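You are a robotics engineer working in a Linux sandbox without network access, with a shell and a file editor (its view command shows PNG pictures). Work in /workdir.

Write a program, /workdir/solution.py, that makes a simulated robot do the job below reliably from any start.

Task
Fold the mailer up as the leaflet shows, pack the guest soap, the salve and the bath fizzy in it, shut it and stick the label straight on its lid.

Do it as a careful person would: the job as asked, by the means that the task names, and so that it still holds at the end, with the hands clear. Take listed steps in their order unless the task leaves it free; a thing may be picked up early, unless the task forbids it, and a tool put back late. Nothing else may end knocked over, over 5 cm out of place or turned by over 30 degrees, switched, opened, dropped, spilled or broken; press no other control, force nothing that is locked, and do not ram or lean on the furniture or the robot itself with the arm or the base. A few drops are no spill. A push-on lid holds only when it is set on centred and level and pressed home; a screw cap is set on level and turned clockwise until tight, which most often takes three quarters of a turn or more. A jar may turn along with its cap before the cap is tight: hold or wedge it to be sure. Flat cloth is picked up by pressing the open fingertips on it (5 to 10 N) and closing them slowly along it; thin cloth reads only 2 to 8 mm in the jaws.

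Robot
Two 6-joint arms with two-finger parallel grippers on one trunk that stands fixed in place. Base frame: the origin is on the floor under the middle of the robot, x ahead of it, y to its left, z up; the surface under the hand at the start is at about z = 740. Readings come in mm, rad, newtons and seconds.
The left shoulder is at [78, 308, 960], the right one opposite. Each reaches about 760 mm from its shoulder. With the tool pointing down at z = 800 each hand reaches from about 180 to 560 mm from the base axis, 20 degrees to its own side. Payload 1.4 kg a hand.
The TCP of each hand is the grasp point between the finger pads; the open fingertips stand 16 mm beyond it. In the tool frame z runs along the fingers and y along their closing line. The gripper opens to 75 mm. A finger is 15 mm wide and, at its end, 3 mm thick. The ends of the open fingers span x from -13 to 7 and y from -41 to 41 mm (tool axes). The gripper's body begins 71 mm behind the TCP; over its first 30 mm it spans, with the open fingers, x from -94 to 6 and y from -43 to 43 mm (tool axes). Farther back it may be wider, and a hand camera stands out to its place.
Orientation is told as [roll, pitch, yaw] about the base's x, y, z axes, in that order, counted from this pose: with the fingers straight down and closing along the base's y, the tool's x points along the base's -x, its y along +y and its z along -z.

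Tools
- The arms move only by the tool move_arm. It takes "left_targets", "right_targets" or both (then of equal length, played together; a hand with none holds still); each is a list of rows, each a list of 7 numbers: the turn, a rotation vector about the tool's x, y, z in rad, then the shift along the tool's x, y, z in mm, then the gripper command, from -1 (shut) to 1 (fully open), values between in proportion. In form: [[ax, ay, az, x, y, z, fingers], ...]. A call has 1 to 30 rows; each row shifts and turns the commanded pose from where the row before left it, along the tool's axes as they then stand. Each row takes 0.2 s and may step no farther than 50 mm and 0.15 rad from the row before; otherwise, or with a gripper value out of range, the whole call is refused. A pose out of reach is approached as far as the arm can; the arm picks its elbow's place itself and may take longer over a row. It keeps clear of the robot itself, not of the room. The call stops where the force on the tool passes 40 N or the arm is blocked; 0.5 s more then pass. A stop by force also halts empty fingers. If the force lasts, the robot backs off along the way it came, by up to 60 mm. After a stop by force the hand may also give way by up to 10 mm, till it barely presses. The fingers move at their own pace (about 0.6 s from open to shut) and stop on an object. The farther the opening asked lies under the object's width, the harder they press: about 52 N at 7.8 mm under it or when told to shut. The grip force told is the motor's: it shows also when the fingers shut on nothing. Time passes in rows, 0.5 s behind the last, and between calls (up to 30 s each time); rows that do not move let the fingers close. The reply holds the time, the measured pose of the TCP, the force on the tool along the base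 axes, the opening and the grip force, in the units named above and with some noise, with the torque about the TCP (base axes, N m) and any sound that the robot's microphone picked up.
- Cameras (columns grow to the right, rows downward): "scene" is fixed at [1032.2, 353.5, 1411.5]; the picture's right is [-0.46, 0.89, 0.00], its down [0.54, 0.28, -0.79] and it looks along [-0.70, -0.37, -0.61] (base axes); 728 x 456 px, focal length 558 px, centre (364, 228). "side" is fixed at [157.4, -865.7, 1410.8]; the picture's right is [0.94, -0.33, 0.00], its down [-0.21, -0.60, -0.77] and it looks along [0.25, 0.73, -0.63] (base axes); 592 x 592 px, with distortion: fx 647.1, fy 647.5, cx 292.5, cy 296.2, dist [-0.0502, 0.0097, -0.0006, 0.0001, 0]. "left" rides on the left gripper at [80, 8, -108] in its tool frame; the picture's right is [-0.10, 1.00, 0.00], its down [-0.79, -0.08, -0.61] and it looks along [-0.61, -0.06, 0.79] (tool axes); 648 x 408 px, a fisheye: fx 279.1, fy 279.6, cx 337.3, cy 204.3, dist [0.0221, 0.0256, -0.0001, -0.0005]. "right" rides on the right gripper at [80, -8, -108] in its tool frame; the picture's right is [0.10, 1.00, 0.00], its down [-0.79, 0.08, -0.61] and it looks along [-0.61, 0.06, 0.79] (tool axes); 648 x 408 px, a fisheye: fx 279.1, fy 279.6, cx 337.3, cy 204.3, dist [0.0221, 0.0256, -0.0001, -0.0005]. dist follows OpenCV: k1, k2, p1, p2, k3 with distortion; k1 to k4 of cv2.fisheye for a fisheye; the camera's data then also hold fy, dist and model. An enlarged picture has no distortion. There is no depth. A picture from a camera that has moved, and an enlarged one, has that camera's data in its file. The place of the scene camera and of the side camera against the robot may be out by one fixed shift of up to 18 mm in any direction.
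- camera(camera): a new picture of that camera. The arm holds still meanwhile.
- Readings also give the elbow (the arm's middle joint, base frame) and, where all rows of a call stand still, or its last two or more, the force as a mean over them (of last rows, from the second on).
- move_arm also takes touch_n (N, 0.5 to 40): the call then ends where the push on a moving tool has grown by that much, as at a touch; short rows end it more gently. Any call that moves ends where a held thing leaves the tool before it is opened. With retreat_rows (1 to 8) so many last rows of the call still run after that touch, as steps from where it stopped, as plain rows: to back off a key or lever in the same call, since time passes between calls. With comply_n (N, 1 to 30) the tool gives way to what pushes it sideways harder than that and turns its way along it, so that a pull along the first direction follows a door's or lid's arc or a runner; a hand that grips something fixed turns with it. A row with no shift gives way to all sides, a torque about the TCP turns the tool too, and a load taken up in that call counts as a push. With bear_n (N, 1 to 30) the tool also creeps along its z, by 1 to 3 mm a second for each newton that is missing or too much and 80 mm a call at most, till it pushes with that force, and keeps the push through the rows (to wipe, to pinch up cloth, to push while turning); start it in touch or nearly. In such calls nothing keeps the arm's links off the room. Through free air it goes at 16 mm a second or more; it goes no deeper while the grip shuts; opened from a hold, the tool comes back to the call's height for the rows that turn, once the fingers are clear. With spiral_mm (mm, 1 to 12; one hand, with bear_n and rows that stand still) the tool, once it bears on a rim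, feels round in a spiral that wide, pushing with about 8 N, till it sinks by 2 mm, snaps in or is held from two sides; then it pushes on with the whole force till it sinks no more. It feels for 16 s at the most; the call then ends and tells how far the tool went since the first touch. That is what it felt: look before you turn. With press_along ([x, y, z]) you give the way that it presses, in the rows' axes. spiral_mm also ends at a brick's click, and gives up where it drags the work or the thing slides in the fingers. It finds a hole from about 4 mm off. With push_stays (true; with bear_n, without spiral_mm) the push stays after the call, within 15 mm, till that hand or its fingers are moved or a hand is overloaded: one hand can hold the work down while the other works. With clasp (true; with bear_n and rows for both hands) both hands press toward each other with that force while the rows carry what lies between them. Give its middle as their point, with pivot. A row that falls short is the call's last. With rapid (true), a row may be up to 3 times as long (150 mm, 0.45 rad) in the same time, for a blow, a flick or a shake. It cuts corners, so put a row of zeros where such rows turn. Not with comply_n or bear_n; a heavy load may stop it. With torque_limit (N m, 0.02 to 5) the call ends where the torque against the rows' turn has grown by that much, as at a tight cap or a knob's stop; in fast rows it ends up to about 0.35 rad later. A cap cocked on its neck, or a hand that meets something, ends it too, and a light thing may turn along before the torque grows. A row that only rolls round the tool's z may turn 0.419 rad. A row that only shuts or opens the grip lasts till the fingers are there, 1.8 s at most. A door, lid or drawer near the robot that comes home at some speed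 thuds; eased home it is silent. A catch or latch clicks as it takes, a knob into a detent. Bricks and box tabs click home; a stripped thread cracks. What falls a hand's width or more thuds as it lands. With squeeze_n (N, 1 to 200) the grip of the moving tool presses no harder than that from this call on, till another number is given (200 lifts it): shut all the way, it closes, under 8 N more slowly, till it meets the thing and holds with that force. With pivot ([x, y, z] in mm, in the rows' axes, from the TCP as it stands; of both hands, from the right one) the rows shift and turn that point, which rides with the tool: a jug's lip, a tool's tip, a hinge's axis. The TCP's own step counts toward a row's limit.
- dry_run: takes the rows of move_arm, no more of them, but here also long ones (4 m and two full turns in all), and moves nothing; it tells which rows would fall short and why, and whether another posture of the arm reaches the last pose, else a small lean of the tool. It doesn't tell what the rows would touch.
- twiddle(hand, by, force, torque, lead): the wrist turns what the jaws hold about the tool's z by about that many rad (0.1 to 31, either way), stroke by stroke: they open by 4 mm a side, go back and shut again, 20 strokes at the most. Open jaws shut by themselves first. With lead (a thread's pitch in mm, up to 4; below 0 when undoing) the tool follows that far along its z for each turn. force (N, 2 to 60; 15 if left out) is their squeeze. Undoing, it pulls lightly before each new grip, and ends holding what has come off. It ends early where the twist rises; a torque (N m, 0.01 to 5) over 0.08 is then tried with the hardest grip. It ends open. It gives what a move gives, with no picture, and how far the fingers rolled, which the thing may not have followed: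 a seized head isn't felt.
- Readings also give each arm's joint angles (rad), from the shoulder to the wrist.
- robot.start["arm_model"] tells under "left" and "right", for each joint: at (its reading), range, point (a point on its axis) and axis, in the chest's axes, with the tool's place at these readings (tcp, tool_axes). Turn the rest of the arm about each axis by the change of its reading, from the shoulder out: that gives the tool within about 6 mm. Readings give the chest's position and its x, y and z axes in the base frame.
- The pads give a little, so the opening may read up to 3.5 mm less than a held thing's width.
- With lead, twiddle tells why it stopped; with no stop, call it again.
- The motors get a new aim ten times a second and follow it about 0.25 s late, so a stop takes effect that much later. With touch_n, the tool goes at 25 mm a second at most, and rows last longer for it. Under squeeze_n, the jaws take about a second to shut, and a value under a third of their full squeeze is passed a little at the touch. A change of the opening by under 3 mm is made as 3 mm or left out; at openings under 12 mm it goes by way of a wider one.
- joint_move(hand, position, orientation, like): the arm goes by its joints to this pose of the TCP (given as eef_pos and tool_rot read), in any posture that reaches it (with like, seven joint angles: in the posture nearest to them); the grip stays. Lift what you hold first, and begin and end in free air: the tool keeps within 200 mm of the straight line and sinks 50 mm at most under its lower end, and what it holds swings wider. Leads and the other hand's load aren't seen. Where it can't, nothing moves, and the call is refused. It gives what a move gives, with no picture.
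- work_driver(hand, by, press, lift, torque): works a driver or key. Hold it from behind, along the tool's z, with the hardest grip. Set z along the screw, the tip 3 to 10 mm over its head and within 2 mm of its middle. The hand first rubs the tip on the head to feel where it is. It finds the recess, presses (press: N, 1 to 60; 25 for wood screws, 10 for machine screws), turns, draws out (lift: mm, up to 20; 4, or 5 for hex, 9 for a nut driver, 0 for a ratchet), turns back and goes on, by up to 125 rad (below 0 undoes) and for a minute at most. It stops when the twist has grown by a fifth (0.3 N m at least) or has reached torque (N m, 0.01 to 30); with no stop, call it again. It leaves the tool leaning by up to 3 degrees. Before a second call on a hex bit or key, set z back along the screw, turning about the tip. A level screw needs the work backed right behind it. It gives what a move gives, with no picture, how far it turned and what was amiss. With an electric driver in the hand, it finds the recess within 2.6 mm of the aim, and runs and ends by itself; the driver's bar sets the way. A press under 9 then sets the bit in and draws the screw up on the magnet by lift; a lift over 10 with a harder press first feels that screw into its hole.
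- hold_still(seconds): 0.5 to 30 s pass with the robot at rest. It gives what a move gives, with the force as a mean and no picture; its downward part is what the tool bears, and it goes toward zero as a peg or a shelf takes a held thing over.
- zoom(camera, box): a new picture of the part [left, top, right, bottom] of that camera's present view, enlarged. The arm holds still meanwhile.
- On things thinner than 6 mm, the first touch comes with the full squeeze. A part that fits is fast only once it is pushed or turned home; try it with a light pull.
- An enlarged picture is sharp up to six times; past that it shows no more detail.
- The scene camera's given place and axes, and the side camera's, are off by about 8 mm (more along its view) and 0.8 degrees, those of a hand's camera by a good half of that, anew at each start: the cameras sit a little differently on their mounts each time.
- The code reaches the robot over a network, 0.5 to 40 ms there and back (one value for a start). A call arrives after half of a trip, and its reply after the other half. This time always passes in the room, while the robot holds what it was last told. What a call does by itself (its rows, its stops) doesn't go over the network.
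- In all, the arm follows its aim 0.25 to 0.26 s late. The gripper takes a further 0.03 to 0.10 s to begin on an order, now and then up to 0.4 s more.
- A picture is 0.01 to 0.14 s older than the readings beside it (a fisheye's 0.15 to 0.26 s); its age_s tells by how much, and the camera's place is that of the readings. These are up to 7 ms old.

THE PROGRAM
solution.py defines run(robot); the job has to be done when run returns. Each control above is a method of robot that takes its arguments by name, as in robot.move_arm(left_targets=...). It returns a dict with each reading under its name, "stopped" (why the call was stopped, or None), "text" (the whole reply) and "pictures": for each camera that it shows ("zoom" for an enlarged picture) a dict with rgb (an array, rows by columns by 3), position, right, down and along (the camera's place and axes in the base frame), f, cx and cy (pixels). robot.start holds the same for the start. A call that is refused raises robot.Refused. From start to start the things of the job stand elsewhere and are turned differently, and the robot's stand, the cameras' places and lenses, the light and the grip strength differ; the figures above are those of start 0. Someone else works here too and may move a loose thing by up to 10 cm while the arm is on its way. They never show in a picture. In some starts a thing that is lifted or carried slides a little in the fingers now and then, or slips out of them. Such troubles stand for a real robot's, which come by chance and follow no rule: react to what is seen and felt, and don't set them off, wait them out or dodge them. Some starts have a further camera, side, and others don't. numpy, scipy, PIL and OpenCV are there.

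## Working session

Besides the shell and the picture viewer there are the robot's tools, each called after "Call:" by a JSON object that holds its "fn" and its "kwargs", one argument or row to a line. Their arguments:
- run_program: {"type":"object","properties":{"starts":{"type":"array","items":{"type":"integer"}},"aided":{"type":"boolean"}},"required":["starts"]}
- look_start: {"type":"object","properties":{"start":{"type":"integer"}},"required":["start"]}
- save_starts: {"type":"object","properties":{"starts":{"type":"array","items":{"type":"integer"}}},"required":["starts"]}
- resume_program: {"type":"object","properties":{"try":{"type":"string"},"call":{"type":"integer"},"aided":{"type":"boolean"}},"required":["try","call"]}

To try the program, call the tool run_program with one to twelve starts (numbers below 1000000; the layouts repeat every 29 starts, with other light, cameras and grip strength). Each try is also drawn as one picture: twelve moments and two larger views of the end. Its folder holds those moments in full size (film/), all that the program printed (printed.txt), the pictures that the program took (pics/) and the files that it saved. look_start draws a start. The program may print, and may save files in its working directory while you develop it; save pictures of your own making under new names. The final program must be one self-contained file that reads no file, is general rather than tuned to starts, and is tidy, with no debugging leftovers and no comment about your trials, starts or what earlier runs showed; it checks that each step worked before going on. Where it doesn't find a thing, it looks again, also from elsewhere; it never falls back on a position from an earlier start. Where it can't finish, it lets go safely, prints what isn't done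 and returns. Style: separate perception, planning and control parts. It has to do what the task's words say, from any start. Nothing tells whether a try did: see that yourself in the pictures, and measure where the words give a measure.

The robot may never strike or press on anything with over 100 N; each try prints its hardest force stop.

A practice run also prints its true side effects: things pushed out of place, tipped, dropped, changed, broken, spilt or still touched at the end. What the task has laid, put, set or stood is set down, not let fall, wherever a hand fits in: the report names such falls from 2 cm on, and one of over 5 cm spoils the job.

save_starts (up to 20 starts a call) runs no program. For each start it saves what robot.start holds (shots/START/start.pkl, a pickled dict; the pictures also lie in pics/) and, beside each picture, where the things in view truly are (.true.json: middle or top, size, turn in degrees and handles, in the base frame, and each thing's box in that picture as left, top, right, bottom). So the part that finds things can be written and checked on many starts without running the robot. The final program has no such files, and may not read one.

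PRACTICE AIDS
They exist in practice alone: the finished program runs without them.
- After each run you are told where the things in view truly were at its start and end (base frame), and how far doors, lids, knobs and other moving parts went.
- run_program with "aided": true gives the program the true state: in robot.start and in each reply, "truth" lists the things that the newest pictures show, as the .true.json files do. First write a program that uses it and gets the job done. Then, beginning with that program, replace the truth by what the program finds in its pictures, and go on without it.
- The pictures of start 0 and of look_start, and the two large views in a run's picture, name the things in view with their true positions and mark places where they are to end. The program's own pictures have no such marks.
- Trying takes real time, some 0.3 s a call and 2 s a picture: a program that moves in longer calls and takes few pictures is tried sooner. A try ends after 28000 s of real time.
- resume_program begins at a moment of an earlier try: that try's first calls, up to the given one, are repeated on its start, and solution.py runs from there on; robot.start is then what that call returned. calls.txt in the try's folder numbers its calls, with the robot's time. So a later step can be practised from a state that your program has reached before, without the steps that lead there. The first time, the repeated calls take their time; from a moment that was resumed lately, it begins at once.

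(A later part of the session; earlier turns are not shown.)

```bash
cd /workdir && ./lg.sh 085 17 lock_sides | tail -22; grep -a '!!' runs/085_start17/log.txt | tail -3 | cut -c1-250; ./lg.sh 085 4 fold_tuck | tail -16;  grep -a '!!' runs/085_start4/log.txt | tail -1 | cut -c1-250
```

```text
===== lock_sides call 316
#317 seat_side L(-93,-22,23) F(-5,-2,2) g9.0 | lt=71 | off 2,0,0 z5 tilt4
#318 seat_side L(-92,-23,22) F(0,0,10) g9.0 | li=109 | off 2,0,0 z5 tilt4
#319 seat_side L(-93,-23,20) F(0,-1,16) g9.0 | off 3,-1,0 z4 tilt4
#320 seat_side L(-94,-23,16) F(-2,-2,21) g9.2 | li=104 lt=76 | off 3,-2,-1 z3 tilt1
#321 let_go L(-104,-67,93) F(0,1,-3) g45.2 | off 3,-3,0 z4 tilt1
#327   observe seat_side None 367,-84,-93 moved 1,-4,0 lo=89(90)  
   !![334] left hand out of reach, approached as far as the arm can: row 4 (row 4: the arm would meet the other arm; short by 5.0 mm and 0.0 rad)
#334 latch_side L(-93,-8,73) F(-1,-2,2) g0.0 | off 1,0,0 z4 tilt1
   !![336] left hand out of reach, approached as far as the arm can: row 2 (row 2: the arm would meet the other arm; short by 4.0 mm and 0.0 rad)
   !![338] left hand out of reach, approached as far as the arm can: row 1 (row 1: the arm would meet the other arm; short by 9.0 mm and 0.017 rad)
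   !![340] left hand out of reach, approached as far as the arm can: row 1 (row 1: the arm would meet the other arm; short by 12.0 mm and 0.035 rad)
   !![342] left hand out of reach, approached as far as the arm can: row 1 (row 1: the arm would meet the other arm; short by 14.0 mm and 0.035 rad)
   !![344] left hand out of reach, approached as far as the arm can: row 1 (row 1: the arm would meet the other arm; short by 20.0 mm and 0.035 rad)
   !![346] left hand out of reach, approached as far as the arm can: row 1 (row 1: the arm would meet the other arm; short by 24.0 mm and 0.052 rad)
FAILED lock_sides an arm was held up (out of reach)
#346 at L(-95,-10,71) F(3,2,0) g0.0 R(95,-21,24) F(0,-1,0) g8.6 | off 0,0,0 z4 tilt1
   !![342] left hand out of reach, approached as far as the arm can: row 1 (row 1: the arm would meet the other arm; short by 14.0 mm and 0.035 rad)
   !![344] left hand out of reach, approached as far as the arm can: row 1 (row 1: the arm would meet the other arm; short by 20.0 mm and 0.035 rad)
   !![346] left hand out of reach, approached as far as the arm can: row 1 (row 1: the arm would meet the other arm; short by 24.0 mm and 0.052 rad)
===== fold_tuck call 537
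#538 fold_tuck R(33,59,177) F(-1,-1,0) g2.1 
#540 fold_tuck R(34,50,170) F(-1,3,5) g2.1 | tuck=80 
#541 held L(-85,30,101) F(0,-4,1) g2.1 R(34,50,170) F(-1,2,4) g2.1 
#542 fold_tuck R(63,22,210) F(-5,3,0) g36.1 | tuck=44 
===== shut_lid call 543
   !![550] stopped in row 9 (left hand): the arm was blocked (arm near the other arm); 
FAILED shut_lid an arm was held up (stopped in row 9 (left hand): the arm was blocked (arm near the other arm); 
#550 at L(-87,29,101) F(-1,-1,0) g2.1 R(38,49,196) F(-4,3,4) g59.7 | tuck=75 
   !![550] stopped in row 9 (left hand): the arm was blocked (arm near the other arm); the commanded pose is now the measured one
```

```bash
cd /workdir && cat > tmp/r3.py <<'E'
from vw import *
def G(B,l,r):
    out=[]
    for a in l:
      for b in r:
        X=[arm_balls(h,joint_angles(h,B@for_hand(h,[s])[0].pose),s.opening) for h,s in zip(HANDS,(a,b))]
        g=cdist(X[0][:,:3],X[1][:,:3])-X[0][:,3:]-X[1][:,3]; out.append('%.0f(%d,%d)'%(g.min(),*np.unravel_index(g.argmin(),g.shape)))
    return ' '.join(out)
if __name__=='__main__':
  job=ck('runs/085_start4/ck_shut_lid.pkl'); room=job.room
  for B in (job.box,on_table(382,-63,-85),on_table(375,13,-91)):
    print(place_of(B))
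    for slant,dz in ((22,-22),(12,-22),(5,-22),(32,-22),(45,-22)):
        l=holding_flap(89,91,slant).but((0,-8,dz))
        print('  L slant',slant,why(room,'left',B@for_hand('left',[l])[0].pose),G(B,[l],roll_tuck()))
    l=square_flap(91)[-1]
    for x,ln in ((36,20),(36,25),(44,15),(44,20)):
        def st(lid,tuck,opening,lean): return Waypoint(apply(panel_frames({"back": 89, "lid": lid, "tuck": tuck})["tuck"], (x, 265, 0)), 0, (ln, lean), opening, finger=FORWARD)
        R=[st(*s) for s in ((0, 44, 50, -28), (2, 70, 60, -24), (3, 100, 60, -18),(3, 125, 55, -10), (3, 150, 35, -7))]
        print('  R',x,ln,G(B,[l],R),*[why(room,'right',B@s.pose) for s in R[::2]])
E
./py tmp/r3.py
```

```text
[377.5   8.3 -90.5]
  L slant 22 49table0 53(25,24) 40(25,6) 32(25,24) 20(6,24) 15(6,24) 21(6,6)
  L slant 12 23table0 82(6,24) 58(6,24) 44(6,24) 30(6,24) 30(6,24) 38(6,24)
  L slant 5 -8J4- 93(6,23) 70(6,24) 55(6,24) 41(6,24) 43(6,24) 51(6,24)
  L slant 32 71J3+ 22(25,24) 9(25,6) 3(25,6) 9(25,6) 10(6,24) 10(6,24)
  L slant 45 80trun0 -9(25,24) -19(25,6) -17(25,6) -7(25,6) 8(25,6) 11(6,24)
  R 36 20 45(25,6) 36(25,24) 29(6,24) 24(6,24) 28(6,24) 109J4+ 102J4+ 85J4+
  R 36 25 51(25,24) 41(25,24) 37(6,24) 32(6,24) 35(6,24) 120J4+ 112J4+ 95J4+
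  R 44 15 44(25,6) 37(25,24) 26(6,24) 22(6,24) 26(6,6) 100J4+ 92J4+ 76J4+
  R 44 20 50(25,6) 41(25,24) 35(6,24) 31(6,24) 34(6,24) 110J4+ 102J4+ 86J4+
[382. -63. -85.]
  L slant 22 49table0 53(25,24) 41(25,6) 29(25,24) 20(6,24) 15(6,24) 21(6,6)
  L slant 12 23table0 82(6,24) 58(6,24) 44(6,24) 30(6,24) 30(6,24) 38(6,24)
  L slant 5 5table0 93(6,23) 70(6,24) 55(6,24) 41(6,24) 43(6,24) 51(6,24)
  L slant 32 70trun0 22(25,24) 9(25,6) 2(25,6) 6(25,6) 10(6,24) 10(6,24)
  L slant 45 76trun0 -15(25,24) -27(25,6) -29(25,6) -18(25,6) 0(25,6) 11(6,24)
  R 36 20 44(25,24) 32(25,24) 29(6,24) 24(6,24) 28(6,24) 112J6- 102J4+ 83J4+
  R 36 25 48(25,24) 36(25,24) 37(6,24) 32(6,24) 35(6,24) 111J6- 108J6- 89J4+
  R 44 15 43(25,6) 33(25,24) 26(6,24) 22(6,24) 26(6,6) 106J4+ 96J4+ 77J4+
  R 44 20 48(25,24) 36(25,24) 35(6,24) 31(6,24) 34(6,24) 110J6- 102J4+ 83J4+
[375.  13. -91.]
  L slant 22 49table0 53(25,24) 40(25,6) 33(25,24) 20(6,24) 15(6,24) 21(6,6)
  L slant 12 23table0 82(6,24) 58(6,24) 44(6,24) 30(6,24) 30(6,24) 38(6,24)
  L slant 5 -11J4- 93(6,23) 70(6,24) 55(6,24) 41(6,24) 43(6,24) 51(6,24)
  L slant 32 68J3+ 22(25,24) 9(25,6) 4(25,6) 9(25,6) 10(6,24) 10(6,24)
  L slant 45 78trun0 -8(25,24) -18(25,6) -16(25,6) -6(25,6) 8(25,6) 11(6,24)
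  R 36 20 45(25,6) 36(25,24) 29(6,24) 24(6,24) 28(6,24) 109J4+ 102J4+ 85J4+
  R 36 25 51(25,24) 41(25,24) 37(6,24) 32(6,24) 35(6,24) 119J4+ 112J4+ 96J4+
  R 44 15 44(25,6) 37(25,24) 26(6,24) 22(6,24) 26(6,6) 99J4+ 92J4+ 76J4+
  R 44 20 50(25,6) 41(25,24) 35(6,24) 31(6,24) 34(6,24) 110J4+ 103J4+ 86J4+
```

```bash
cd /workdir && cat > tmp/r4.py <<'E'
from r3 import *
job=ck('runs/085_start17/ck_lock_sides.pkl'); room=job.room
for B in (job.box,on_table(352,-173,-94),on_table(359,-11,-92)):
    print(place_of(B))
    for y,h,ln in ((-10,-30,(0,-8)),(-10,-50,(0,-8)),(-10,-30,(3,-8)),(-10,-45,(3,-8)),(0,-30,(0,0)),(0,-30,(0,8)),(-10,0,(0,-20)),(-10,30,(0,-15)),(-10,45,(0,-10)),(-5,45,(0,-20)),(0,-45,(0,5))):
        t=Waypoint((93,y,61),h,ln); S=[t.but((0,0,35)),t]; H=[holding_side()]
        print('  ',y,h,ln,'L:',G(B,S,H),'R:',G(B,H,S),*[why(room,hd,B@for_hand(hd,[t])[0].pose) for hd in HANDS])
E
./py tmp/r4.py
```

```text
[371.  -82.5 -93.1]
   -10 -30 (0, -8) L: 29(25,25) 14(25,25) R: 17(25,6) 18(25,25) 78J4+ 107J4+
   -10 -50 (0, -8) L: 38(6,25) 29(25,25) R: 28(25,6) 35(25,25) 78J4+ 106J4+
   -10 -30 (3, -8) L: 32(6,25) 24(25,25) R: 19(25,6) 29(25,25) 85J4+ 110table2
   -10 -45 (3, -8) L: 37(6,25) 35(25,25) R: 26(25,6) 41(25,25) 84J4+ 110J4+
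   0 -30 (0, 0) L: 30(6,25) 31(25,25) R: 20(25,6) 40(25,25) 54J4+ 86J4+
   0 -30 (0, 8) L: 34(6,25) 38(6,6) R: 26(25,6) 38(6,6) 30J4+ 66J4+
   -10 0 (0, -20) L: 23(25,25) 9(25,25) R: 19(25,25) 2(25,25) 101table2 86J3+
   -10 30 (0, -15) L: 27(25,25) 15(25,25) R: 21(25,25) 7(25,25) 96J6- 72J6-
   -10 45 (0, -10) L: 30(25,25) 19(25,25) R: 26(25,25) 12(25,25) 64J6- 40J6-
   -5 45 (0, -20) L: 39(25,25) 31(25,25) R: 31(25,25) 20(25,25) 67J6- 43J6-
   0 -45 (0, 5) L: 46(6,25) 48(6,6) R: 39(25,6) 48(6,6) 38J4+ 73J4+
[ 352. -173.  -94.]
   -10 -30 (0, -8) L: 33(25,25) 20(25,25) R: 11(25,6) 29(25,25) 39reach 90J3+
   -10 -50 (0, -8) L: 46(25,25) 33(25,25) R: 24(25,6) 43(25,6) 39reach 94J3+
   -10 -30 (3, -8) L: 44(25,25) 31(25,25) R: 13(25,6) 34(25,6) 49reach 88J3+
   -10 -45 (3, -8) L: 51(6,25) 40(25,25) R: 22(25,6) 40(25,6) 49reach 92J3+
   0 -30 (0, 0) L: 45(25,25) 33(25,25) R: 16(25,6) 38(25,6) -4J3- 96J4+
   0 -30 (0, 8) L: 59(25,25) 53(25,25) R: 23(25,6) 38(6,6) -14J3- 76J4+
   -10 0 (0, -20) L: 21(25,27) 22(25,25) R: 13(25,5) 6(25,25) 77reach 56J3+
   -10 30 (0, -15) L: 25(25,27) 29(25,25) R: 24(25,5) 10(25,25) 80J4+ 43J6-
   -10 45 (0, -10) L: 34(25,27) 32(25,25) R: 32(25,25) 18(25,25) 74J4+ 9J6-
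   -5 45 (0, -20) L: 29(25,27) 38(25,27) R: 34(25,25) 21(25,25) 71trun6 13J6-
   0 -45 (0, 5) L: 64(25,25) 55(6,6) R: 38(25,6) 48(6,6) -14J3- 83J4+
[359. -11. -92.]
   -10 -30 (0, -8) L: 20(6,25) 12(25,25) R: 22(25,6) 11(25,25) 96J4+ 99J4+
   -10 -50 (0, -8) L: 30(6,25) 28(25,25) R: 32(25,6) 27(25,25) 95J4+ 99J4+
   -10 -30 (3, -8) L: 22(6,25) 23(25,25) R: 24(25,6) 22(25,25) 101J4+ 105J4+
   -10 -45 (3, -8) L: 29(6,25) 34(25,25) R: 30(25,6) 33(25,25) 101J4+ 104J4+
   0 -30 (0, 0) L: 22(6,25) 33(25,25) R: 23(25,6) 31(25,25) 75J4+ 79J4+
   0 -30 (0, 8) L: 27(6,25) 38(6,6) R: 28(25,6) 38(6,6) 54J4+ 60J4+
   -10 0 (0, -20) L: 17(25,25) 0(25,25) R: 17(25,25) 1(25,25) 101table2 101table2
   -10 30 (0, -15) L: 20(25,25) 6(25,25) R: 21(25,25) 7(25,25) 87J6- 86trun6
   -10 45 (0, -10) L: 24(25,25) 10(25,25) R: 24(25,25) 11(25,25) 55J6- 60J6-
   -5 45 (0, -20) L: 30(25,25) 21(25,25) R: 32(25,25) 22(25,25) 59J6- 64J6-
   0 -45 (0, 5) L: 41(6,25) 48(6,6) R: 41(25,6) 48(6,6) 61J4+ 67J4+
```

```bash
cd /workdir && cat > tmp/e.py <<'E'
from rep import *
rep('src/42_room.py',
'''        self.blocks = {"trunk": (np.eye(4), (0, 0, 821), (157, 440, 33)),
                       "unexplored": (on_table(0, 0, 0), 0, (2000, 2000, 70))}
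        self.table_edge = 0.0
''','''        self.blocks = {"trunk": (np.eye(4), *TRUNK), "unexplored": (on_table(0, 0, 0), 0, (2000, 2000, 70))}
        self.table_edge = 0.0
        self.misread = {hand: np.zeros(3) for hand in HANDS}   # the robot keeps off its body by its readings
''',
'''class Room:''','''TRUNK, SHOULDERS = ((0, 0, 821), (157, 440, 33)), ((60, 0, 905), (42, 342, 55))


class Room:''',
'''    def free(self, balls):
        return (np.minimum(self.clearance(balls[:, :3]), balls[:, 2] - TABLE_Z) - balls[:, 3]).min()
''','''    def free(self, hand, balls):
        body = [box_distance(balls[:, :3] + self.misread[hand], *part) for part in (TRUNK, SHOULDERS)]
        return (np.min([self.clearance(balls[:, :3]), balls[:, 2] - TABLE_Z, *body], 0) - balls[:, 3]).min()
''','self.free(arm_balls(hand, angles))','self.free(hand, arm_balls(hand, angles))','self.free(balls), gap','self.free(hand, balls), gap')
rep('src/20_arm.py','''            read = read @ inverse(self.true_pose(read)) @ true
        return read
''','''            read = read @ inverse(self.true_pose(read)) @ true
        return read

    def misread(self, tip):
        """How far from its true place the hand's body is read."""
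        return apply(self.read_pose(tip), -TIP_FROM_WRIST / 2) - apply(tip, -TIP_FROM_WRIST / 2)
''')
rep('src/60_job.py','''        self.room.table_edge = apply(self.box, mailer_points({}))[:, 0].min() - 10
''','''        self.room.table_edge = apply(self.box, mailer_points({}))[:, 0].min() - 10
        for hand, model in rig.models.items():
            self.room.misread[hand] = model.misread(grip((300, -100 * SIDE[hand], TABLE_Z + 40), 180, (-25, 0)))
''',
'''            self.let_go("right", FORK, 50)''','''            self.let_go("right", FORK, 50, 0)''',
'''self.let_go("right", 70, 60)''','''self.let_go("right", 70, 60, 0)''',
'''        apart = stroke[-1].but(opening=12)
        self.go("right", [apart, apart, apart.but((0, -40, 0))], 20)
        self.withdraw("right", (0, -5, 40))
''','''        self.go("right", leave_label(stroke[-1]), 20)
        self.withdraw("right", (0, 0, 40))
''')
rep('src/55_worker.py','''    def let_go(self, hand, opening=45, back=90):
        apart = self.here(hand).but((0, 0, 4), opening=opening)
        self.go(hand, [apart] * 3 + [apart.but(back=back)], 100)''','''    def let_go(self, hand, opening=45, back=0, up=75):
        apart = self.here(hand).but((0, 0, 4), opening=opening)
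        self.go(hand, [apart] * 3 + [apart.but((0, 0, up), back)], 100)''')
rep('src/45_folds.py','[around.but(back=80), around, holding_side()]','[around.but((0, 0, 70)), around, holding_side()]',
'touch = Waypoint((93, -10, 61), -30, (0, -8))','touch = Waypoint((93, -10, 61), -50, (1, -7))',
'holding_flap(89, angle, 22, 30)','holding_flap(89, angle, 15, 30)')
cut('src/45_folds.py','def has_room(','def leave_flap(','''def best_hold(room, hand, box, holds):
    """The first of these holds on the flap that leaves the arm enough room, or else most; and that room."""
    return max(((min(16, room.margin(hand, box @ for_hand(hand, [holding_flap(*hold)])[0].pose)), hold)
                for hold in holds), key=lambda option: option[0])


def plan_heave(room, hand, box, goal):
    """The holds with which a hand takes the flat lid, bends it up, lets it rest and, at `goal`, leans it back."""
    def option(wall, slant):
        rest = sprung_back(wall)
        spaces, holds = zip(*(best_hold(room, hand, frame, [(angle, flap, slant) for flap in flaps])
                              for frame, angle, flaps in ((box, 0, (50, 57, 65)), (box, wall, (24, 32, 40)),
                                                          (goal, rest, (25, 33)), (goal, rest - 25, (45, 52, 60)),
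                                                          (box, wall / 2, (42,)))))
        return min(spaces) + wall / 3 - abs(slant) / 100, holds[:4]

    return max(itertools.starmap(option, itertools.product(range(78, 95, 4), range(-2, 31, 2))))[1]


def plan_second_heave(room, hand, box):
    """The holds with which a hand takes the half-raised lid, bends it over, flattens the flap and lets it rest."""
    for least, wall, last, slant, flap in itertools.product((10, 0), range(116, 90, -4), range(76, 89, 4),
                                                            range(22, 51, 4), (24, 32, 40)):
        start, bent, slack = (56, flap, slant), (wall, -7, slant), (last, 0, slant)
        stroke = for_hand(hand, leave_flap(slack) + swing_lid(bent, slack) + swing_lid(start, bent))
        if all(room.margin(hand, box @ step.pose) > least for step in stroke):
            return start, bent, slack
    raise Failure("the back wall can't be bent over here")


''')
rep('src/48_places.py','''                                     "right": ends(swing_lid((56, 32, 50), (108, -7, 50)), leave_flap((84, 0, 50)))}),''',
'''                                     "right": [holding_flap(47, 33, 8), holding_flap(22, 60, 8)]
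                                     + ends(swing_lid((56, 32, 50), (108, -7, 50)), leave_flap((84, 0, 50)))}),''')
cut('src/47_pack.py','def plan_label(','def take_label(','''def plan_label(room, label, box):
    """The room (mm) that the right arm has, and its holds on the label at the feeder and on the lid."""
    def room_to_take(hold):
        return min(room.margin("right", label @ step.pose) for step in take_label(hold)[:3:2])

    def room_to_lay(hold):
        stroke = placed(LABEL_SPOT, leave_label(lay_label(hold)[-1]))[1:]
        over_lid = box_distance(finger_edges(stroke[0].pose, stroke[0].opening), 0, (98, 57, 60)).min()
        return min(14 + 3 * over_lid, *(room.margin("right", box @ step.pose) for step in stroke))

    def best_hold(room_to, turn):
        return max((min(22, room_to((tilt, *turn))) - tilt / 4, (tilt, *turn)) for tilt in range(24, 55, 6))

    options = [(best_hold(room_to_take, turn), best_hold(room_to_lay, turn))
               for turn in itertools.product(range(-40, 41, 10), (0, 180))]
    (first, take), (second, lay) = max(options, key=lambda holds: holds[0][0] + holds[1][0] - abs(holds[0][1][1]) / 20)
    return min(first + take[0] / 4, second + lay[0] / 4), take, lay


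''')
rep('src/47_pack.py','''def dab(y):''','''def leave_label(pinch):
    apart = pinch.but(opening=12)
    return [apart, apart, apart.but((0, -32, 0))]


def dab(y):''')
E
./py tmp/e.py && cat > tmp/r1.py <<'E'
from vw import *
def fix(job):
    job.room.misread={h:m.misread(grip((300, -100 * SIDE[h], TABLE_Z + 40), 180, (-25, 0))) for h,m in job.rig.models.items()}; return job
if __name__=='__main__':
  for s in (6,10,8,2,17):
    job=fix(ck(f'runs/085_start{s}/ck_raise_walls.pkl')); room,box=job.room,job.box
    goal=job.better_place('walls','ears'); goal=box if goal is None else goal; t=time.time()
    H=plan_heave(room,'right',box,goal)
    print(s,list(room.misread.values()),place_of(goal),round(room_for(room,'walls',goal).min()),np.round(H).tolist(),[why(room,'right',B@holding_flap(*h).pose) for B,h in zip((box,box,goal,goal),H)],round(time.time()-t,1),plan_second_heave(room,'right',goal))
  for s in (1,2,8):
    job=fix(ck(f'runs/085_start{s}/ck_stick_label.pkl')); t=time.time(); print(s,place_of(job.box),plan_label(job.room,job.label,job.box),round(time.time()-t,1))
E
./py tmp/r1.py; grep -a plan_label runs/085_start[128]/log.txt | cut -c6-120
```

```text
6 [array([ -0.7, -21. ,   2.7]), array([  1.5, -23.9,   0.8])] [371.3 -37.1 -95.8] 24 [[0.0, 57.0, 8.0], [78.0, 40.0, 8.0], [44.0, 25.0, 8.0], [19.0, 60.0, 8.0]] ['17leaf11', '16J3+', '30feed0', '18leaf5'] 0.7 ((56, 24, 34), (116, -7, 34), (76, 0, 34))
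10 [array([-1.9, -1.7,  3.7]), array([ 3.3,  0.1, -0.1])] [375.9 -50.2 -89.2] 13 [[0.0, 65.0, 12.0], [86.0, 32.0, 12.0], [49.0, 33.0, 12.0], [24.0, 45.0, 12.0]] ['16J4+', '26J5-', '16feed0', '38leaf5'] 0.7 ((56, 24, 30), (116, -7, 30), (80, 0, 30))
8 [array([0.2, 4.9, 1.3]), array([ 7.3, -8.3, -4.2])] [372.6 -41.  -90.5] 26 [[0.0, 57.0, 8.0], [82.0, 40.0, 8.0], [47.0, 25.0, 8.0], [22.0, 45.0, 8.0]] ['19leaf11', '17J3+', '29J5-', '17leaf5'] 0.6 ((56, 24, 30), (116, -7, 30), (76, 0, 30))
2 [array([ 1.1, -2.8,  1. ]), array([-2. ,  8. ,  6.6])] [ 367.2 -177.3  -98.7] 22 [[0.0, 57.0, 16.0], [90.0, 32.0, 16.0], [51.0, 25.0, 16.0], [26.0, 45.0, 16.0]] ['18J4+', '17J5-', '33J5-', '59feed9'] 0.6 ((56, 24, 46), (116, -7, 46), (80, 0, 46))
17 [array([-12.6, -15.7,   8.7]), array([-3.2, -1.2,  3.6])] [383.4 -64.1 -98.2] 26 [[0.0, 50.0, 8.0], [78.0, 40.0, 8.0], [44.0, 25.0, 8.0], [19.0, 52.0, 8.0]] ['19leaf11', '17J3+', '32J5-', '20leaf5'] 0.7 ((56, 24, 22), (116, -7, 22), (76, 0, 22))
1 [380.    3.7 -88.8] (22.0, (24, -20, 0), (36, -20, 0)) 0.2
2 [385.  -68.7 -83. ] (22.0, (24, -20, 0), (36, -20, 0)) 0.2
8 [379.7   6.  -90.5] (np.float64(-0.7452692948947153), (24, 20, 180), (24, 20, 180)) 0.1
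085_start1/log.txt:    plan_label (22.0, (24, -30, 0), (30, -30, 0)) 0.2s
085_start1/log.txt:    plan_label (22.0, (24, -10, 0), (30, -10, 0)) 0.2s
085_start1/log.txt:    plan_label (22.0, (24, 10, 180), (30, 10, 180)) 0.2s
085_start2/log.txt:    plan_label ((20.33664851522328), (24, -40, 0), (24, -40, 0)) 0.2s
085_start2/log.txt:    plan_label (22.0, (24, -30, 0), (24, -30, 0)) 0.2s
085_start2/log.txt:    plan_label (22.0, (24, 0, 0), (30, 0, 0)) 0.2s
085_start8/log.txt:    plan_label ((6.374814280604068), (30, 30, 180), (36, 30, 180)) 0.2s
085_start8/log.txt:    plan_label ((-6.6896323642310165), (30, 30, 180), (24, 30, 180)) 0.2s
085_start8/log.txt:    plan_label (22.0, (24, 10, 180), (30, 10, 180)) 0.1s
085_start8/log.txt:    plan_label ((16.98394915830527), (30, 30, 180), (36, 30, 180)) 0.2s
085_start8/log.txt:    plan_label ((-3.77323721824666), (30, 30, 180), (24, 30, 180)) 0.2s
085_start8/log.txt:    plan_label (22.0, (24, 0, 180), (30, 0, 180)) 0.2s
```

```bash
cd /workdir && ./lg.sh 085 3 fold_left_ears | tail -24; ./lg.sh 085 1 fold_left_ears fold_left_side | tail -22 | head -16
```

```text
===== fold_left_ears call 200
#206   observe fold_ears left 366,-57,-90 moved 0,0,0 front=89(89)  
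#207 fold_ears L(-74,-29,31) F(-3,-1,1) g0.0 | lfe=142 
#208 held L(-74,-29,30) F(-1,0,2) g0.0 R(72,0,49) F(1,-1,13) g23.8 
#209 fold_ears L(-165,-32,132) F(0,0,-2) g0.0 
#215   observe fold_ears left 366,-57,-90 moved 0,0,0 back=85(86)   1.0s
#216 fold_ears L(-74,27,35) F(-4,-3,2) g0.0 | lbe=132 lfe=83 
#217 held L(-74,27,35) F(-2,-2,0) g0.0 R(72,0,49) F(0,-1,13) g23.8 
#218 fold_ears L(-171,17,131) F(2,0,-4) g0.0 
#225 fold_left_ears L(-97,2,6) F(4,2,0) g2.2 | lfe=89 lbe=88 
#227 fold_left_ears R(100,0,102) F(0,2,-3) g24.4 | rfe=90 
===== fold_right_side call 228
#234   observe raise_side right 366,-57,-90 moved 0,0,0 front=89(89) back=85(86)  
#235 raise_side L(-98,2,6) F(4,3,0) g2.0 | lo=9 | off -1,0,0 z15 tilt9
#236 raise_side R(189,-1,21) F(2,0,1) g40.3 | rt=-2 ro=-5 | off -1,0,0 z14 tilt8
#237 raise_side R(181,-1,48) F(1,4,-1) g2.2 L(-95,2,7) F(-3,-2,1) g2.2 | ri=23 lo=1 rt=18 ro=12 | off 2,2,0 z3 tilt1
#239 raise_side R(89,-4,103) F(5,1,1) g2.2 | ri=5 rt=4 ro=90 rbe=90 | off 0,5,-2 z4 tilt3
#240 held L(-97,8,9) F(-2,-3,5) g2.2 R(88,-3,103) F(2,1,2) g2.2 | off 0,6,-1 z4 tilt3
#241 raise_side R(153,-9,119) F(-1,0,-4) g20.2 | lbe=77 ri=9 rt=6 front=62 ro=50 | off 2,3,1
#247   observe roll_side right 368,-58,-89 moved 1,2,1    1.1s
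   !![248] stopped in row 23 (right hand): the force on the tool passed its limit at 49 N (the readings are from after the stop); 
FAILED fold_right_side an arm was held up (stopped in row 23 (right hand): the force on the tool passed its limit at 49 N (the readings are from after
#248 at L(-100,4,8) F(0,0,3) g0.6 R(62,-11,55) F(7,-3,18) g33.6 | rt=41 ri=41 lfe=93 rfe=131 ro=105 rbe=122 | off -7,6,2
#237   observe fold_left_ears left 364,-58,-90 moved 0,-1,1    1.2s
#238 fold_left_ears L(-96,3,6) F(-3,-4,0) g2.3 | lfe=88 lbe=88 
#240 fold_left_ears R(99,1,103) F(2,3,-4) g24.3 | rfe=89 
===== fold_right_side call 241
#247   observe raise_side right 363,-58,-91 moved 0,0,0 front=88(89) back=88(88)   1.0s
#248 raise_side L(-97,4,6) F(3,2,0) g2.3 | lo=8 | off -1,1,0 z15 tilt8
#249 raise_side R(189,0,21) F(1,0,1) g40.5 | rt=-2 ro=-5 | off -1,1,0 z14 tilt8
#250 raise_side R(181,1,48) F(1,4,0) g2.1 L(-94,4,6) F(-3,-2,2) g2.3 | ri=23 lo=1 rt=18 ro=11 | off 1,3,0 z2 tilt1
#252 raise_side R(89,-3,102) F(6,0,0) g2.3 | ri=5 lfe=90 lbe=90 rt=4 ro=90 rbe=90 | off 0,2,-2 z3 tilt2
#253 held L(-95,7,8) F(-2,-3,6) g2.3 R(88,-2,102) F(5,-1,0) g2.1 | off 0,3,-2 z3 tilt2
#254 raise_side R(153,-8,120) F(0,0,-3) g20.1 | ri=9 rt=6 | off 0,3,1 z2 tilt1
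#260   observe roll_side right 366,-59,-89 moved 1,2,1    1.0s
#261 roll_side R(78,-18,34) F(3,-4,4) g33.1 | rt=99 ri=36 | off -5,2,-1
#262 roll_side R(83,-17,22) F(3,-3,4) g27.7 | ri=57 | off -4,2,0
#263 roll_side R(86,-17,23) F(-2,2,-1) g21.5 | ri=74 rt=90 | off -5,1,0
   !![264] stopped in row 1 (right hand): the held thing left the tool; 
```

```bash
cd /workdir && for s in 0 1 3 4 5 8; do echo $s $(grep -a 'FAILED\|FINISHED' runs/083_start$s/log.txt | cut -c1-100); done; sed -n '238,246p' runs/085_start3/calls.txt | cut -c1-250; cat runs/085_start3/printed.txt | head; grep -ah -A1 'raise_side R([89]' runs/08[35]_start*/log.txt | grep -a 'held L(-9' | cut -c1-110; ./py tmp/lastviews.py runs/085_start3 8 4 400
```

```text
0 FAILED pack an arm was held up (stopped in row 2 (left hand): the force on the tool passed its limit
1 FAILED place_blank the flat mailer can't be brought within reach
3 FAILED fold_left_side the side walls' tabs don't click home
4 FAILED place_blank the flat mailer can't be brought within reach
5 FAILED shut_lid the lid doesn't stay shut
8 FAILED place_blank the flat mailer can't be brought within reach
238 375.0 s hold_still
239 379.0 s move_arm
240 384.5 s hold_still
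241 386.8 s move_arm
242 388.6 s move_arm
243 389.6 s hold_still
244 389.6 s zoom
245 389.6 s camera
246 389.7 s camera
#251 t383 held L(-92,11,11) F(-1,-2,5) g2.3 R(88,-4,102) F(1,7,-0) g2.1 |  | off 0,6,-2 z6 tilt5
#254 t372 held L(-95,7,9) F(-2,-3,6) g2.2 R(89,-3,103) F(4,0,-1) g2.2 |  | off 1,3,-2 z3 tilt3
#283 t410 held L(-92,10,11) F(-3,-3,6) g2.5 R(89,-4,103) F(6,-2,-4) g2.2 |  | off 2,5,-1 z7 tilt4
#253 t398 held L(-95,7,8) F(-2,-3,6) g2.3 R(88,-2,102) F(5,-1,0) g2.1 |  | off -0,3,-2 z3 tilt2
#270 t432 held L(-95,7,9) F(-2,-4,6) g2.2 R(87,-3,100) F(5,1,2) g2.0 |  | off -2,3,-2 z4 tilt3
#272 t429 held L(-92,7,9) F(-2,-4,6) g2.2 R(90,-5,102) F(3,2,1) g2.2 |  | off 3,0,-1 z5 tilt3
#240 t384 held L(-97,8,9) F(-2,-3,5) g2.2 R(88,-3,103) F(2,1,2) g2.2 |  | off -0,6,-1 z4 tilt3
#278 t442 held L(-94,3,9) F(-3,-1,6) g2.4 R(89,3,105) F(4,0,-0) g2.2 |  | off 0,-1,-2 z5 tilt2
#264 t416 held L(-93,10,10) F(-3,-3,8) g2.2 R(90,-0,104) F(6,-1,-0) g2.2 |  | off -0,8,-2 z6 tilt5Traceback (most recent call last):
  File "/workdir/tmp/lastviews.py", line 4, in <module>
    with open('runs/'+sys.argv[1]+'/views.pkl','rb') as f:
         ~~~~^^^^^^^^^^^^^^^^^^^^^^^^^^^^^^^^^^^^^^^
FileNotFoundError: [Errno 2] No such file or directory: 'runs/runs/085_start3/views.pkl'
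```

View /workdir/tmp/m.png

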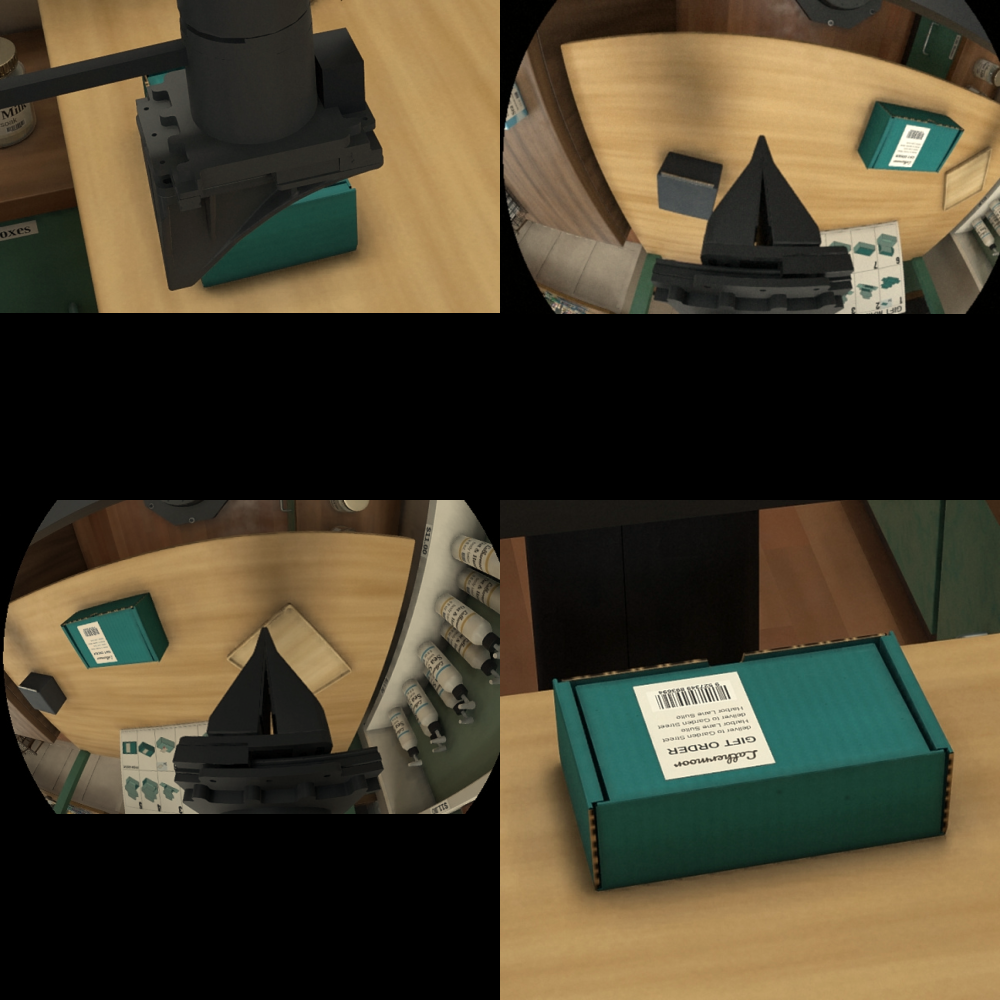

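```bash
cd /workdir && cat > tmp/r5.py <<'E'
from vw import *
O=observations('runs/085_start3'); ks=sorted(O)[-2:]; ims=[]
for k in ks:
    V=decode(O[k]); v=V['left']; print(k,list(V),v.tips['left'][1],true_state(V)[1])
    c=v.pixels(apply(v.box,[(-95,0,25)]))[0].astype(int); ims.append(v.rgb[max(c[1]-110,0):c[1]+90,c[0]-130:c[0]+130])
    v=V['right']; c=v.pixels(apply(v.box,[(-95,0,35)]))[0].astype(int); print(c)
    for cam in V:
        if cam in('side','scene'):
            v=V[cam]; c=v.pixels(apply(v.box,[(-95,0,35)]))[0].astype(int); ims.append(v.rgb[max(c[1]-100,0):c[1]+100,max(0,c[0]-130):c[0]+130])
montage(ims,len(ims)//2,420)
E
./py tmp/r5.py
```

```text
229 ['scene', 'right', 'left', 'side'] 2.0 {'left front ear': 88.9, 'left outer': 0.3, 'left back ear': 88.7, 'left top': -0.0, 'right inner': -0.0, 'left inner': 0.0, 'right top': -0.1, 'front': 88.9, 'back': 86.0, 'left flap': 0.1, 'pitch': 0}
[533 118]
242 ['scene', 'right', 'left', 'side'] 0.6 {'left outer': 0.9, 'left front ear': 89.2, 'left back ear': 76.6, 'left top': 0.2, 'right inner': 8.9, 'left inner': 0.1, 'right top': 6.2, 'front': 61.5, 'back': 59.5, 'right outer': 49.5, 'pitch': 0}
[549 112]
```

View /workdir/tmp/m.png

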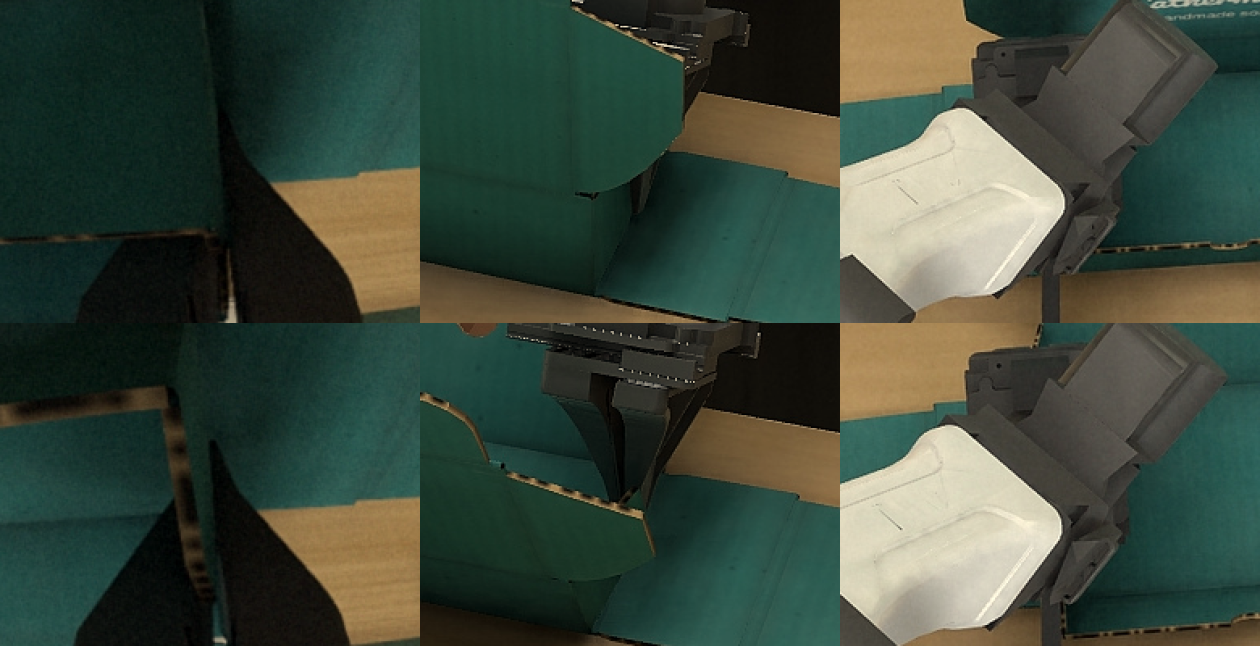

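```bash
cd /workdir && cat > tmp/e.py <<'E'
from rep import *
rep('src/60_job.py','''        self.do(hand, stroke)
        for step in squeeze_wing():''','''        self.line_up(hand, stroke[0], "front", "back")
        require(min(self.angles["front"], self.angles["back"]) > 78, "the front and back walls aren't upright")
        self.go(hand, stroke)
        for step in squeeze_wing():''')
E
./py tmp/e.py
python build.py exp/all.py
```

```text
(no output)
```

Call:
{"fn": "run_program", "kwargs": {
  "starts": [6,7,9,10,11,12,13,14,15,16,18,19],
  "aided": true
}}

```text
start 6: the program ran to its end; ended at 253 s after 215 calls; force stops 0; side effects: none; picture: runs/087_start6/film.png
truly, at the start (base frame, mm): mailer middle [226.0, -90.0, 741.0], turned -100.0 degrees; guest soap middle [346.0, 340.0, 757.0], turned 126.0 degrees; mailer inside top [230.0, -91.0, 743.0], turned -100.0 degrees; salve middle [423.0, 350.0, 756.0], turned 118.0 degrees; bath fizzy middle [427.0, 431.0, 756.0], turned -57.0 degrees; label middle [388.0, -433.0, 815.0], turned -60.0 degrees; mailer back wall middle [311.0, -105.0, 741.0], turned to -0.0 degrees (shut 90.0, open 0.0); mailer lid middle [393.0, -119.0, 741.0], turned to -0.0 degrees (shut 90.0, open 0.0); mailer left back ear middle [330.0, 13.0, 741.0], turned to 0.0 degrees (shut 90.0, open 0.0); mailer left lid wing middle [413.0, -13.0, 741.0], turned to 0.0 degrees (shut 90.0, open 0.0); mailer right back ear middle [289.0, -223.0, 741.0], turned to 0.0 degrees (shut 90.0, open 0.0); mailer left outer wall middle [248.0, 35.0, 741.0], turned to -0.0 degrees (shut 90.0, open 0.0); mailer right lid wing middle [376.0, -226.0, 741.0], turned to 0.0 degrees (shut 90.0, open 0.0); mailer tuck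 flap middle [472.0, -133.0, 741.0], turned to -0.0 degrees (shut 90.0, open 0.0); mailer left wall top middle [254.0, 67.0, 741.0], turned to 0.0 degrees (shut 90.0, open 0.0); mailer left inner wall middle [259.0, 99.0, 741.0], turned to 0.0 degrees (shut 90.0, open 0.0)
truly, at the end (base frame, mm): mailer middle [232.0, -111.0, 742.0], turned -87.0 degrees; guest soap middle [346.0, 340.0, 757.0], turned 126.0 degrees; mailer inside top [236.0, -111.0, 743.0], turned -87.0 degrees; salve middle [423.0, 350.0, 756.0], turned 118.0 degrees; bath fizzy middle [427.0, 431.0, 756.0], turned -57.0 degrees; label middle [388.0, -433.0, 815.0], turned -60.0 degrees; mailer left inner wall middle [222.0, 80.0, 742.0], turned to 0.0 degrees (shut 90.0, open 0.0); mailer left wall top middle [223.0, 48.0, 742.0], turned to -0.0 degrees (shut 90.0, open 0.0); mailer right inner wall middle [242.0, -303.0, 742.0], turned to 0.0 degrees (shut 90.0, open 0.0); mailer right wall top middle [241.0, -271.0, 742.0], turned to -0.0 degrees (shut 90.0, open 0.0); mailer left outer wall middle [225.0, 16.0, 742.0], turned to 0.0 degrees (shut 90.0, open 0.0); mailer right outer wall middle [239.0, -238.0, 742.0], turned to 0.0 degrees (shut 90.0, open 0.0); mailer right back ear middle [323.0, -226.0, 742.0], turned to 0.0 degrees (shut 90.0, open 0.0); mailer left back ear middle [310.0, 13.0, 742.0], turned to 0.0 degrees (shut 90.0, open 0.0); mailer left front ear middle [142.0, 4.0, 742.0], turned to 0.0 degrees (shut 90.0, open 0.0); mailer right lid wing middle [408.0, -210.0, 742.0], turned to 0.0 degrees (shut 90.0, open 0.0)
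truly, parts that move: mailer back wall turns from 90 (shut) to 0 (open) degrees: -0 at the start, -0 to -0 on the way, -0 at the end; mailer lid turns from 90 (shut) to 0 (open) degrees: -0 at the start, -0 to -0 on the way, -0 at the end; mailer left back ear turns from 90 (shut) to 0 (open) degrees: 0 at the start, 0 to 0 on the way, 0 at the end; mailer left lid wing turns from 90 (shut) to 0 (open) degrees: 0 at the start, 0 to 0 on the way, 0 at the end; mailer right back ear turns from 90 (shut) to 0 (open) degrees: 0 at the start, 0 to 0 on the way, 0 at the end; mailer left outer wall turns from 90 (shut) to 0 (open) degrees: -0 at the start, -0 to -0 on the way, 0 at the end; mailer right lid wing turns from 90 (shut) to 0 (open) degrees: 0 at the start, 0 to 0 on the way, 0 at the end; mailer tuck flap turns from 90 (shut) to 0 (open) degrees: -0 at the start, -0 to -0 on the way, -0 at the end

start 7: the program ran to its end; ended at 467 s after 313 calls; force stops 1, the hardest at 42 N; side effects: wj mailer right side is still touched; wj mailer right inner is still touched; wj mailer left side is still touched; wj mailer left inner is still touched; picture: runs/087_start7/film.png
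truly, at the start (base frame, mm): mailer middle [421.0, -43.0, 741.0], turned -95.0 degrees; guest soap middle [693.0, 312.0, 757.0], turned -30.0 degrees; mailer inside top [425.0, -43.0, 743.0], turned -95.0 degrees; salve middle [627.0, 271.0, 756.0], turned -38.0 degrees; bath fizzy middle [657.0, 195.0, 756.0], turned 147.0 degrees; label middle [602.0, -473.0, 815.0], turned -65.0 degrees; body wash bottle middle [299.0, 617.0, 1155.0], turned 3.0 degrees; mailer right front ear middle [328.0, -155.0, 741.0], turned to -0.0 degrees (shut 90.0, open 0.0); mailer front wall middle [336.0, -36.0, 741.0], turned to 0.0 degrees (shut 90.0, open 0.0); body wash bottle middle [241.0, 663.0, 1155.0], turned 1.0 degrees; mailer right outer wall middle [411.0, -170.0, 741.0], turned to -0.0 degrees (shut 90.0, open 0.0); mailer right wall top middle [408.0, -202.0, 741.0], turned to 0.0 degrees (shut 90.0, open 0.0); body wash bottle middle [418.0, 618.0, 1155.0], turned -3.0 degrees; body wash bottle middle [359.0, 663.0, 1155.0], turned -1.0 degrees; body lotion bottle middle [299.0, 616.0, 842.0], turned 0.0 degrees; mailer right inner wall middle [406.0, -234.0, 741.0], turned to 0.0 degrees (shut 90.0, open 0.0)
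truly, at the end (base frame, mm): mailer middle [374.0, -55.0, 742.0], turned -89.0 degrees; guest soap middle [693.0, 312.0, 757.0], turned -30.0 degrees; mailer inside top [378.0, -55.0, 743.0], turned -89.0 degrees; salve middle [627.0, 271.0, 756.0], turned -38.0 degrees; bath fizzy middle [657.0, 195.0, 756.0], turned 147.0 degrees; label middle [602.0, -473.0, 815.0], turned -65.0 degrees; mailer right front ear middle [343.0, -150.0, 770.0], turned to 89.5 degrees (shut 90.0, open 0.0); mailer right inner wall middle [376.0, -147.0, 773.0], turned to 109.9 degrees (shut 90.0, open 0.0); mailer right outer wall middle [376.0, -153.0, 771.0], turned to 89.9 degrees (shut 90.0, open 0.0); mailer left wall top middle [372.0, 44.0, 802.0], turned to 36.7 degrees (shut 90.0, open 0.0); mailer left front ear middle [340.0, 40.0, 770.0], turned to 89.3 degrees (shut 90.0, open 0.0); mailer left inner wall middle [373.0, 21.0, 786.0], turned to 97.3 degrees (shut 90.0, open 0.0); mailer right wall top middle [376.0, -150.0, 801.0], turned to 70.2 degrees (shut 90.0, open 0.0); mailer left outer wall middle [372.0, 45.0, 771.0], turned to 87.9 degrees (shut 90.0, open 0.0); mailer right back ear middle [411.0, -149.0, 772.0], turned to 89.5 degrees (shut 90.0, open 0.0); mailer left back ear middle [408.0, 41.0, 772.0], turned to 89.1 degrees (shut 90.0, open 0.0)
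truly, parts that move: mailer right front ear turns from 90 (shut) to 0 (open) degrees: -0 at the start, -0 to 156.2 on the way, 89.5 at the end; mailer front wall turns from 90 (shut) to 0 (open) degrees: 0 at the start, 0 to 97.1 on the way, 87.5 at the end; mailer right outer wall turns from 90 (shut) to 0 (open) degrees: -0 at the start, -6.3 to 90.3 on the way, 89.9 at the end; mailer right wall top turns from 90 (shut) to 0 (open) degrees: 0 at the start, -2 to 92.8 on the way, 70.2 at the end; mailer right inner wall turns from 90 (shut) to 0 (open) degrees: 0 at the start, -1.4 to 110.5 on the way, 109.9 at the end; mailer left inner wall turns from 90 (shut) to 0 (open) degrees: 0 at the start, -2.4 to 110.6 on the way, 97.3 at the end; mailer left front ear turns from 90 (shut) to 0 (open) degrees: -0 at the start, -0 to 138.4 on the way, 89.3 at the end; mailer left wall top turns from 90 (shut) to 0 (open) degrees: 0 at the start, -3 to 75.2 on the way, 36.7 at the end

start 9: the program ran to its end; ended at 505 s after 342 calls; force stops 1, the hardest at 44 N; side effects: wj mailer right side is still touched; wj mailer right inner is still touched; wj mailer left side is still touched; wj mailer left inner is still touched; picture: runs/087_start9/film.png
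truly, at the start (base frame, mm): mailer middle [259.0, -78.0, 741.0], turned -107.0 degrees; guest soap middle [397.0, 395.0, 757.0], turned 7.0 degrees; mailer inside top [263.0, -79.0, 743.0], turned -107.0 degrees; salve middle [369.0, 323.0, 756.0], turned -1.0 degrees; bath fizzy middle [438.0, 281.0, 756.0], turned -176.0 degrees; label middle [341.0, -442.0, 815.0], turned -103.0 degrees; mailer front wall middle [178.0, -52.0, 741.0], turned to 0.0 degrees (shut 90.0, open 0.0); mailer back wall middle [341.0, -104.0, 741.0], turned to -0.0 degrees (shut 90.0, open 0.0); mailer left outer wall middle [298.0, 44.0, 741.0], turned to -0.0 degrees (shut 90.0, open 0.0); mailer left front ear middle [215.0, 62.0, 741.0], turned to -0.0 degrees (shut 90.0, open 0.0); mailer left back ear middle [375.0, 11.0, 741.0], turned to 0.0 degrees (shut 90.0, open 0.0); mailer left inner wall middle [317.0, 105.0, 741.0], turned to 0.0 degrees (shut 90.0, open 0.0); gift order tray middle [401.0, 340.0, 747.0], turned 4.0 degrees; mailer left wall top middle [307.0, 75.0, 741.0], turned to 0.0 degrees (shut 90.0, open 0.0); mailer right outer wall middle [221.0, -199.0, 741.0], turned to -0.0 degrees (shut 90.0, open 0.0); mailer right front ear middle [143.0, -167.0, 741.0], turned to -0.0 degrees (shut 90.0, open 0.0)
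truly, at the end (base frame, mm): mailer middle [362.0, -52.0, 742.0], turned -92.0 degrees; guest soap middle [397.0, 395.0, 757.0], turned 7.0 degrees; mailer inside top [366.0, -52.0, 743.0], turned -92.0 degrees; salve middle [369.0, 323.0, 756.0], turned -1.0 degrees; bath fizzy middle [438.0, 281.0, 756.0], turned -176.0 degrees; label middle [341.0, -442.0, 815.0], turned -103.0 degrees; mailer right front ear middle [325.0, -146.0, 771.0], turned to 89.6 degrees (shut 90.0, open 0.0); mailer right inner wall middle [359.0, -144.0, 773.0], turned to 109.0 degrees (shut 90.0, open 0.0); mailer right outer wall middle [358.0, -150.0, 771.0], turned to 90.0 degrees (shut 90.0, open 0.0); mailer left wall top middle [365.0, 45.0, 802.0], turned to 50.1 degrees (shut 90.0, open 0.0); mailer left front ear middle [331.0, 44.0, 771.0], turned to 89.2 degrees (shut 90.0, open 0.0); mailer right wall top middle [359.0, -147.0, 801.0], turned to 71.2 degrees (shut 90.0, open 0.0); mailer left inner wall middle [364.0, 22.0, 785.0], turned to 83.5 degrees (shut 90.0, open 0.0); mailer left outer wall middle [365.0, 47.0, 771.0], turned to 88.2 degrees (shut 90.0, open 0.0); mailer right back ear middle [394.0, -148.0, 772.0], turned to 89.5 degrees (shut 90.0, open 0.0); mailer left back ear middle [400.0, 42.0, 772.0], turned to 89.2 degrees (shut 90.0, open 0.0)
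truly, parts that move: mailer front wall turns from 90 (shut) to 0 (open) degrees: 0 at the start, 0 to 96.2 on the way, 82.6 at the end; mailer back wall turns from 90 (shut) to 0 (open) degrees: -0 at the start, -0 to 89.9 on the way, 87 at the end; mailer left outer wall turns from 90 (shut) to 0 (open) degrees: -0 at the start, -10.1 to 91.3 on the way, 88.2 at the end; mailer left front ear turns from 90 (shut) to 0 (open) degrees: -0 at the start, -0 to 142.8 on the way, 89.2 at the end; mailer left back ear turns from 90 (shut) to 0 (open) degrees: 0 at the start, -0.3 to 130.8 on the way, 89.2 at the end; mailer left inner wall turns from 90 (shut) to 0 (open) degrees: 0 at the start, -2.7 to 109.6 on the way, 83.5 at the end; mailer left wall top turns from 90 (shut) to 0 (open) degrees: 0 at the start, -3.4 to 78.5 on the way, 50.1 at the end; mailer right outer wall turns from 90 (shut) to 0 (open) degrees: -0 at the start, -6.6 to 90.4 on the way, 90 at the end

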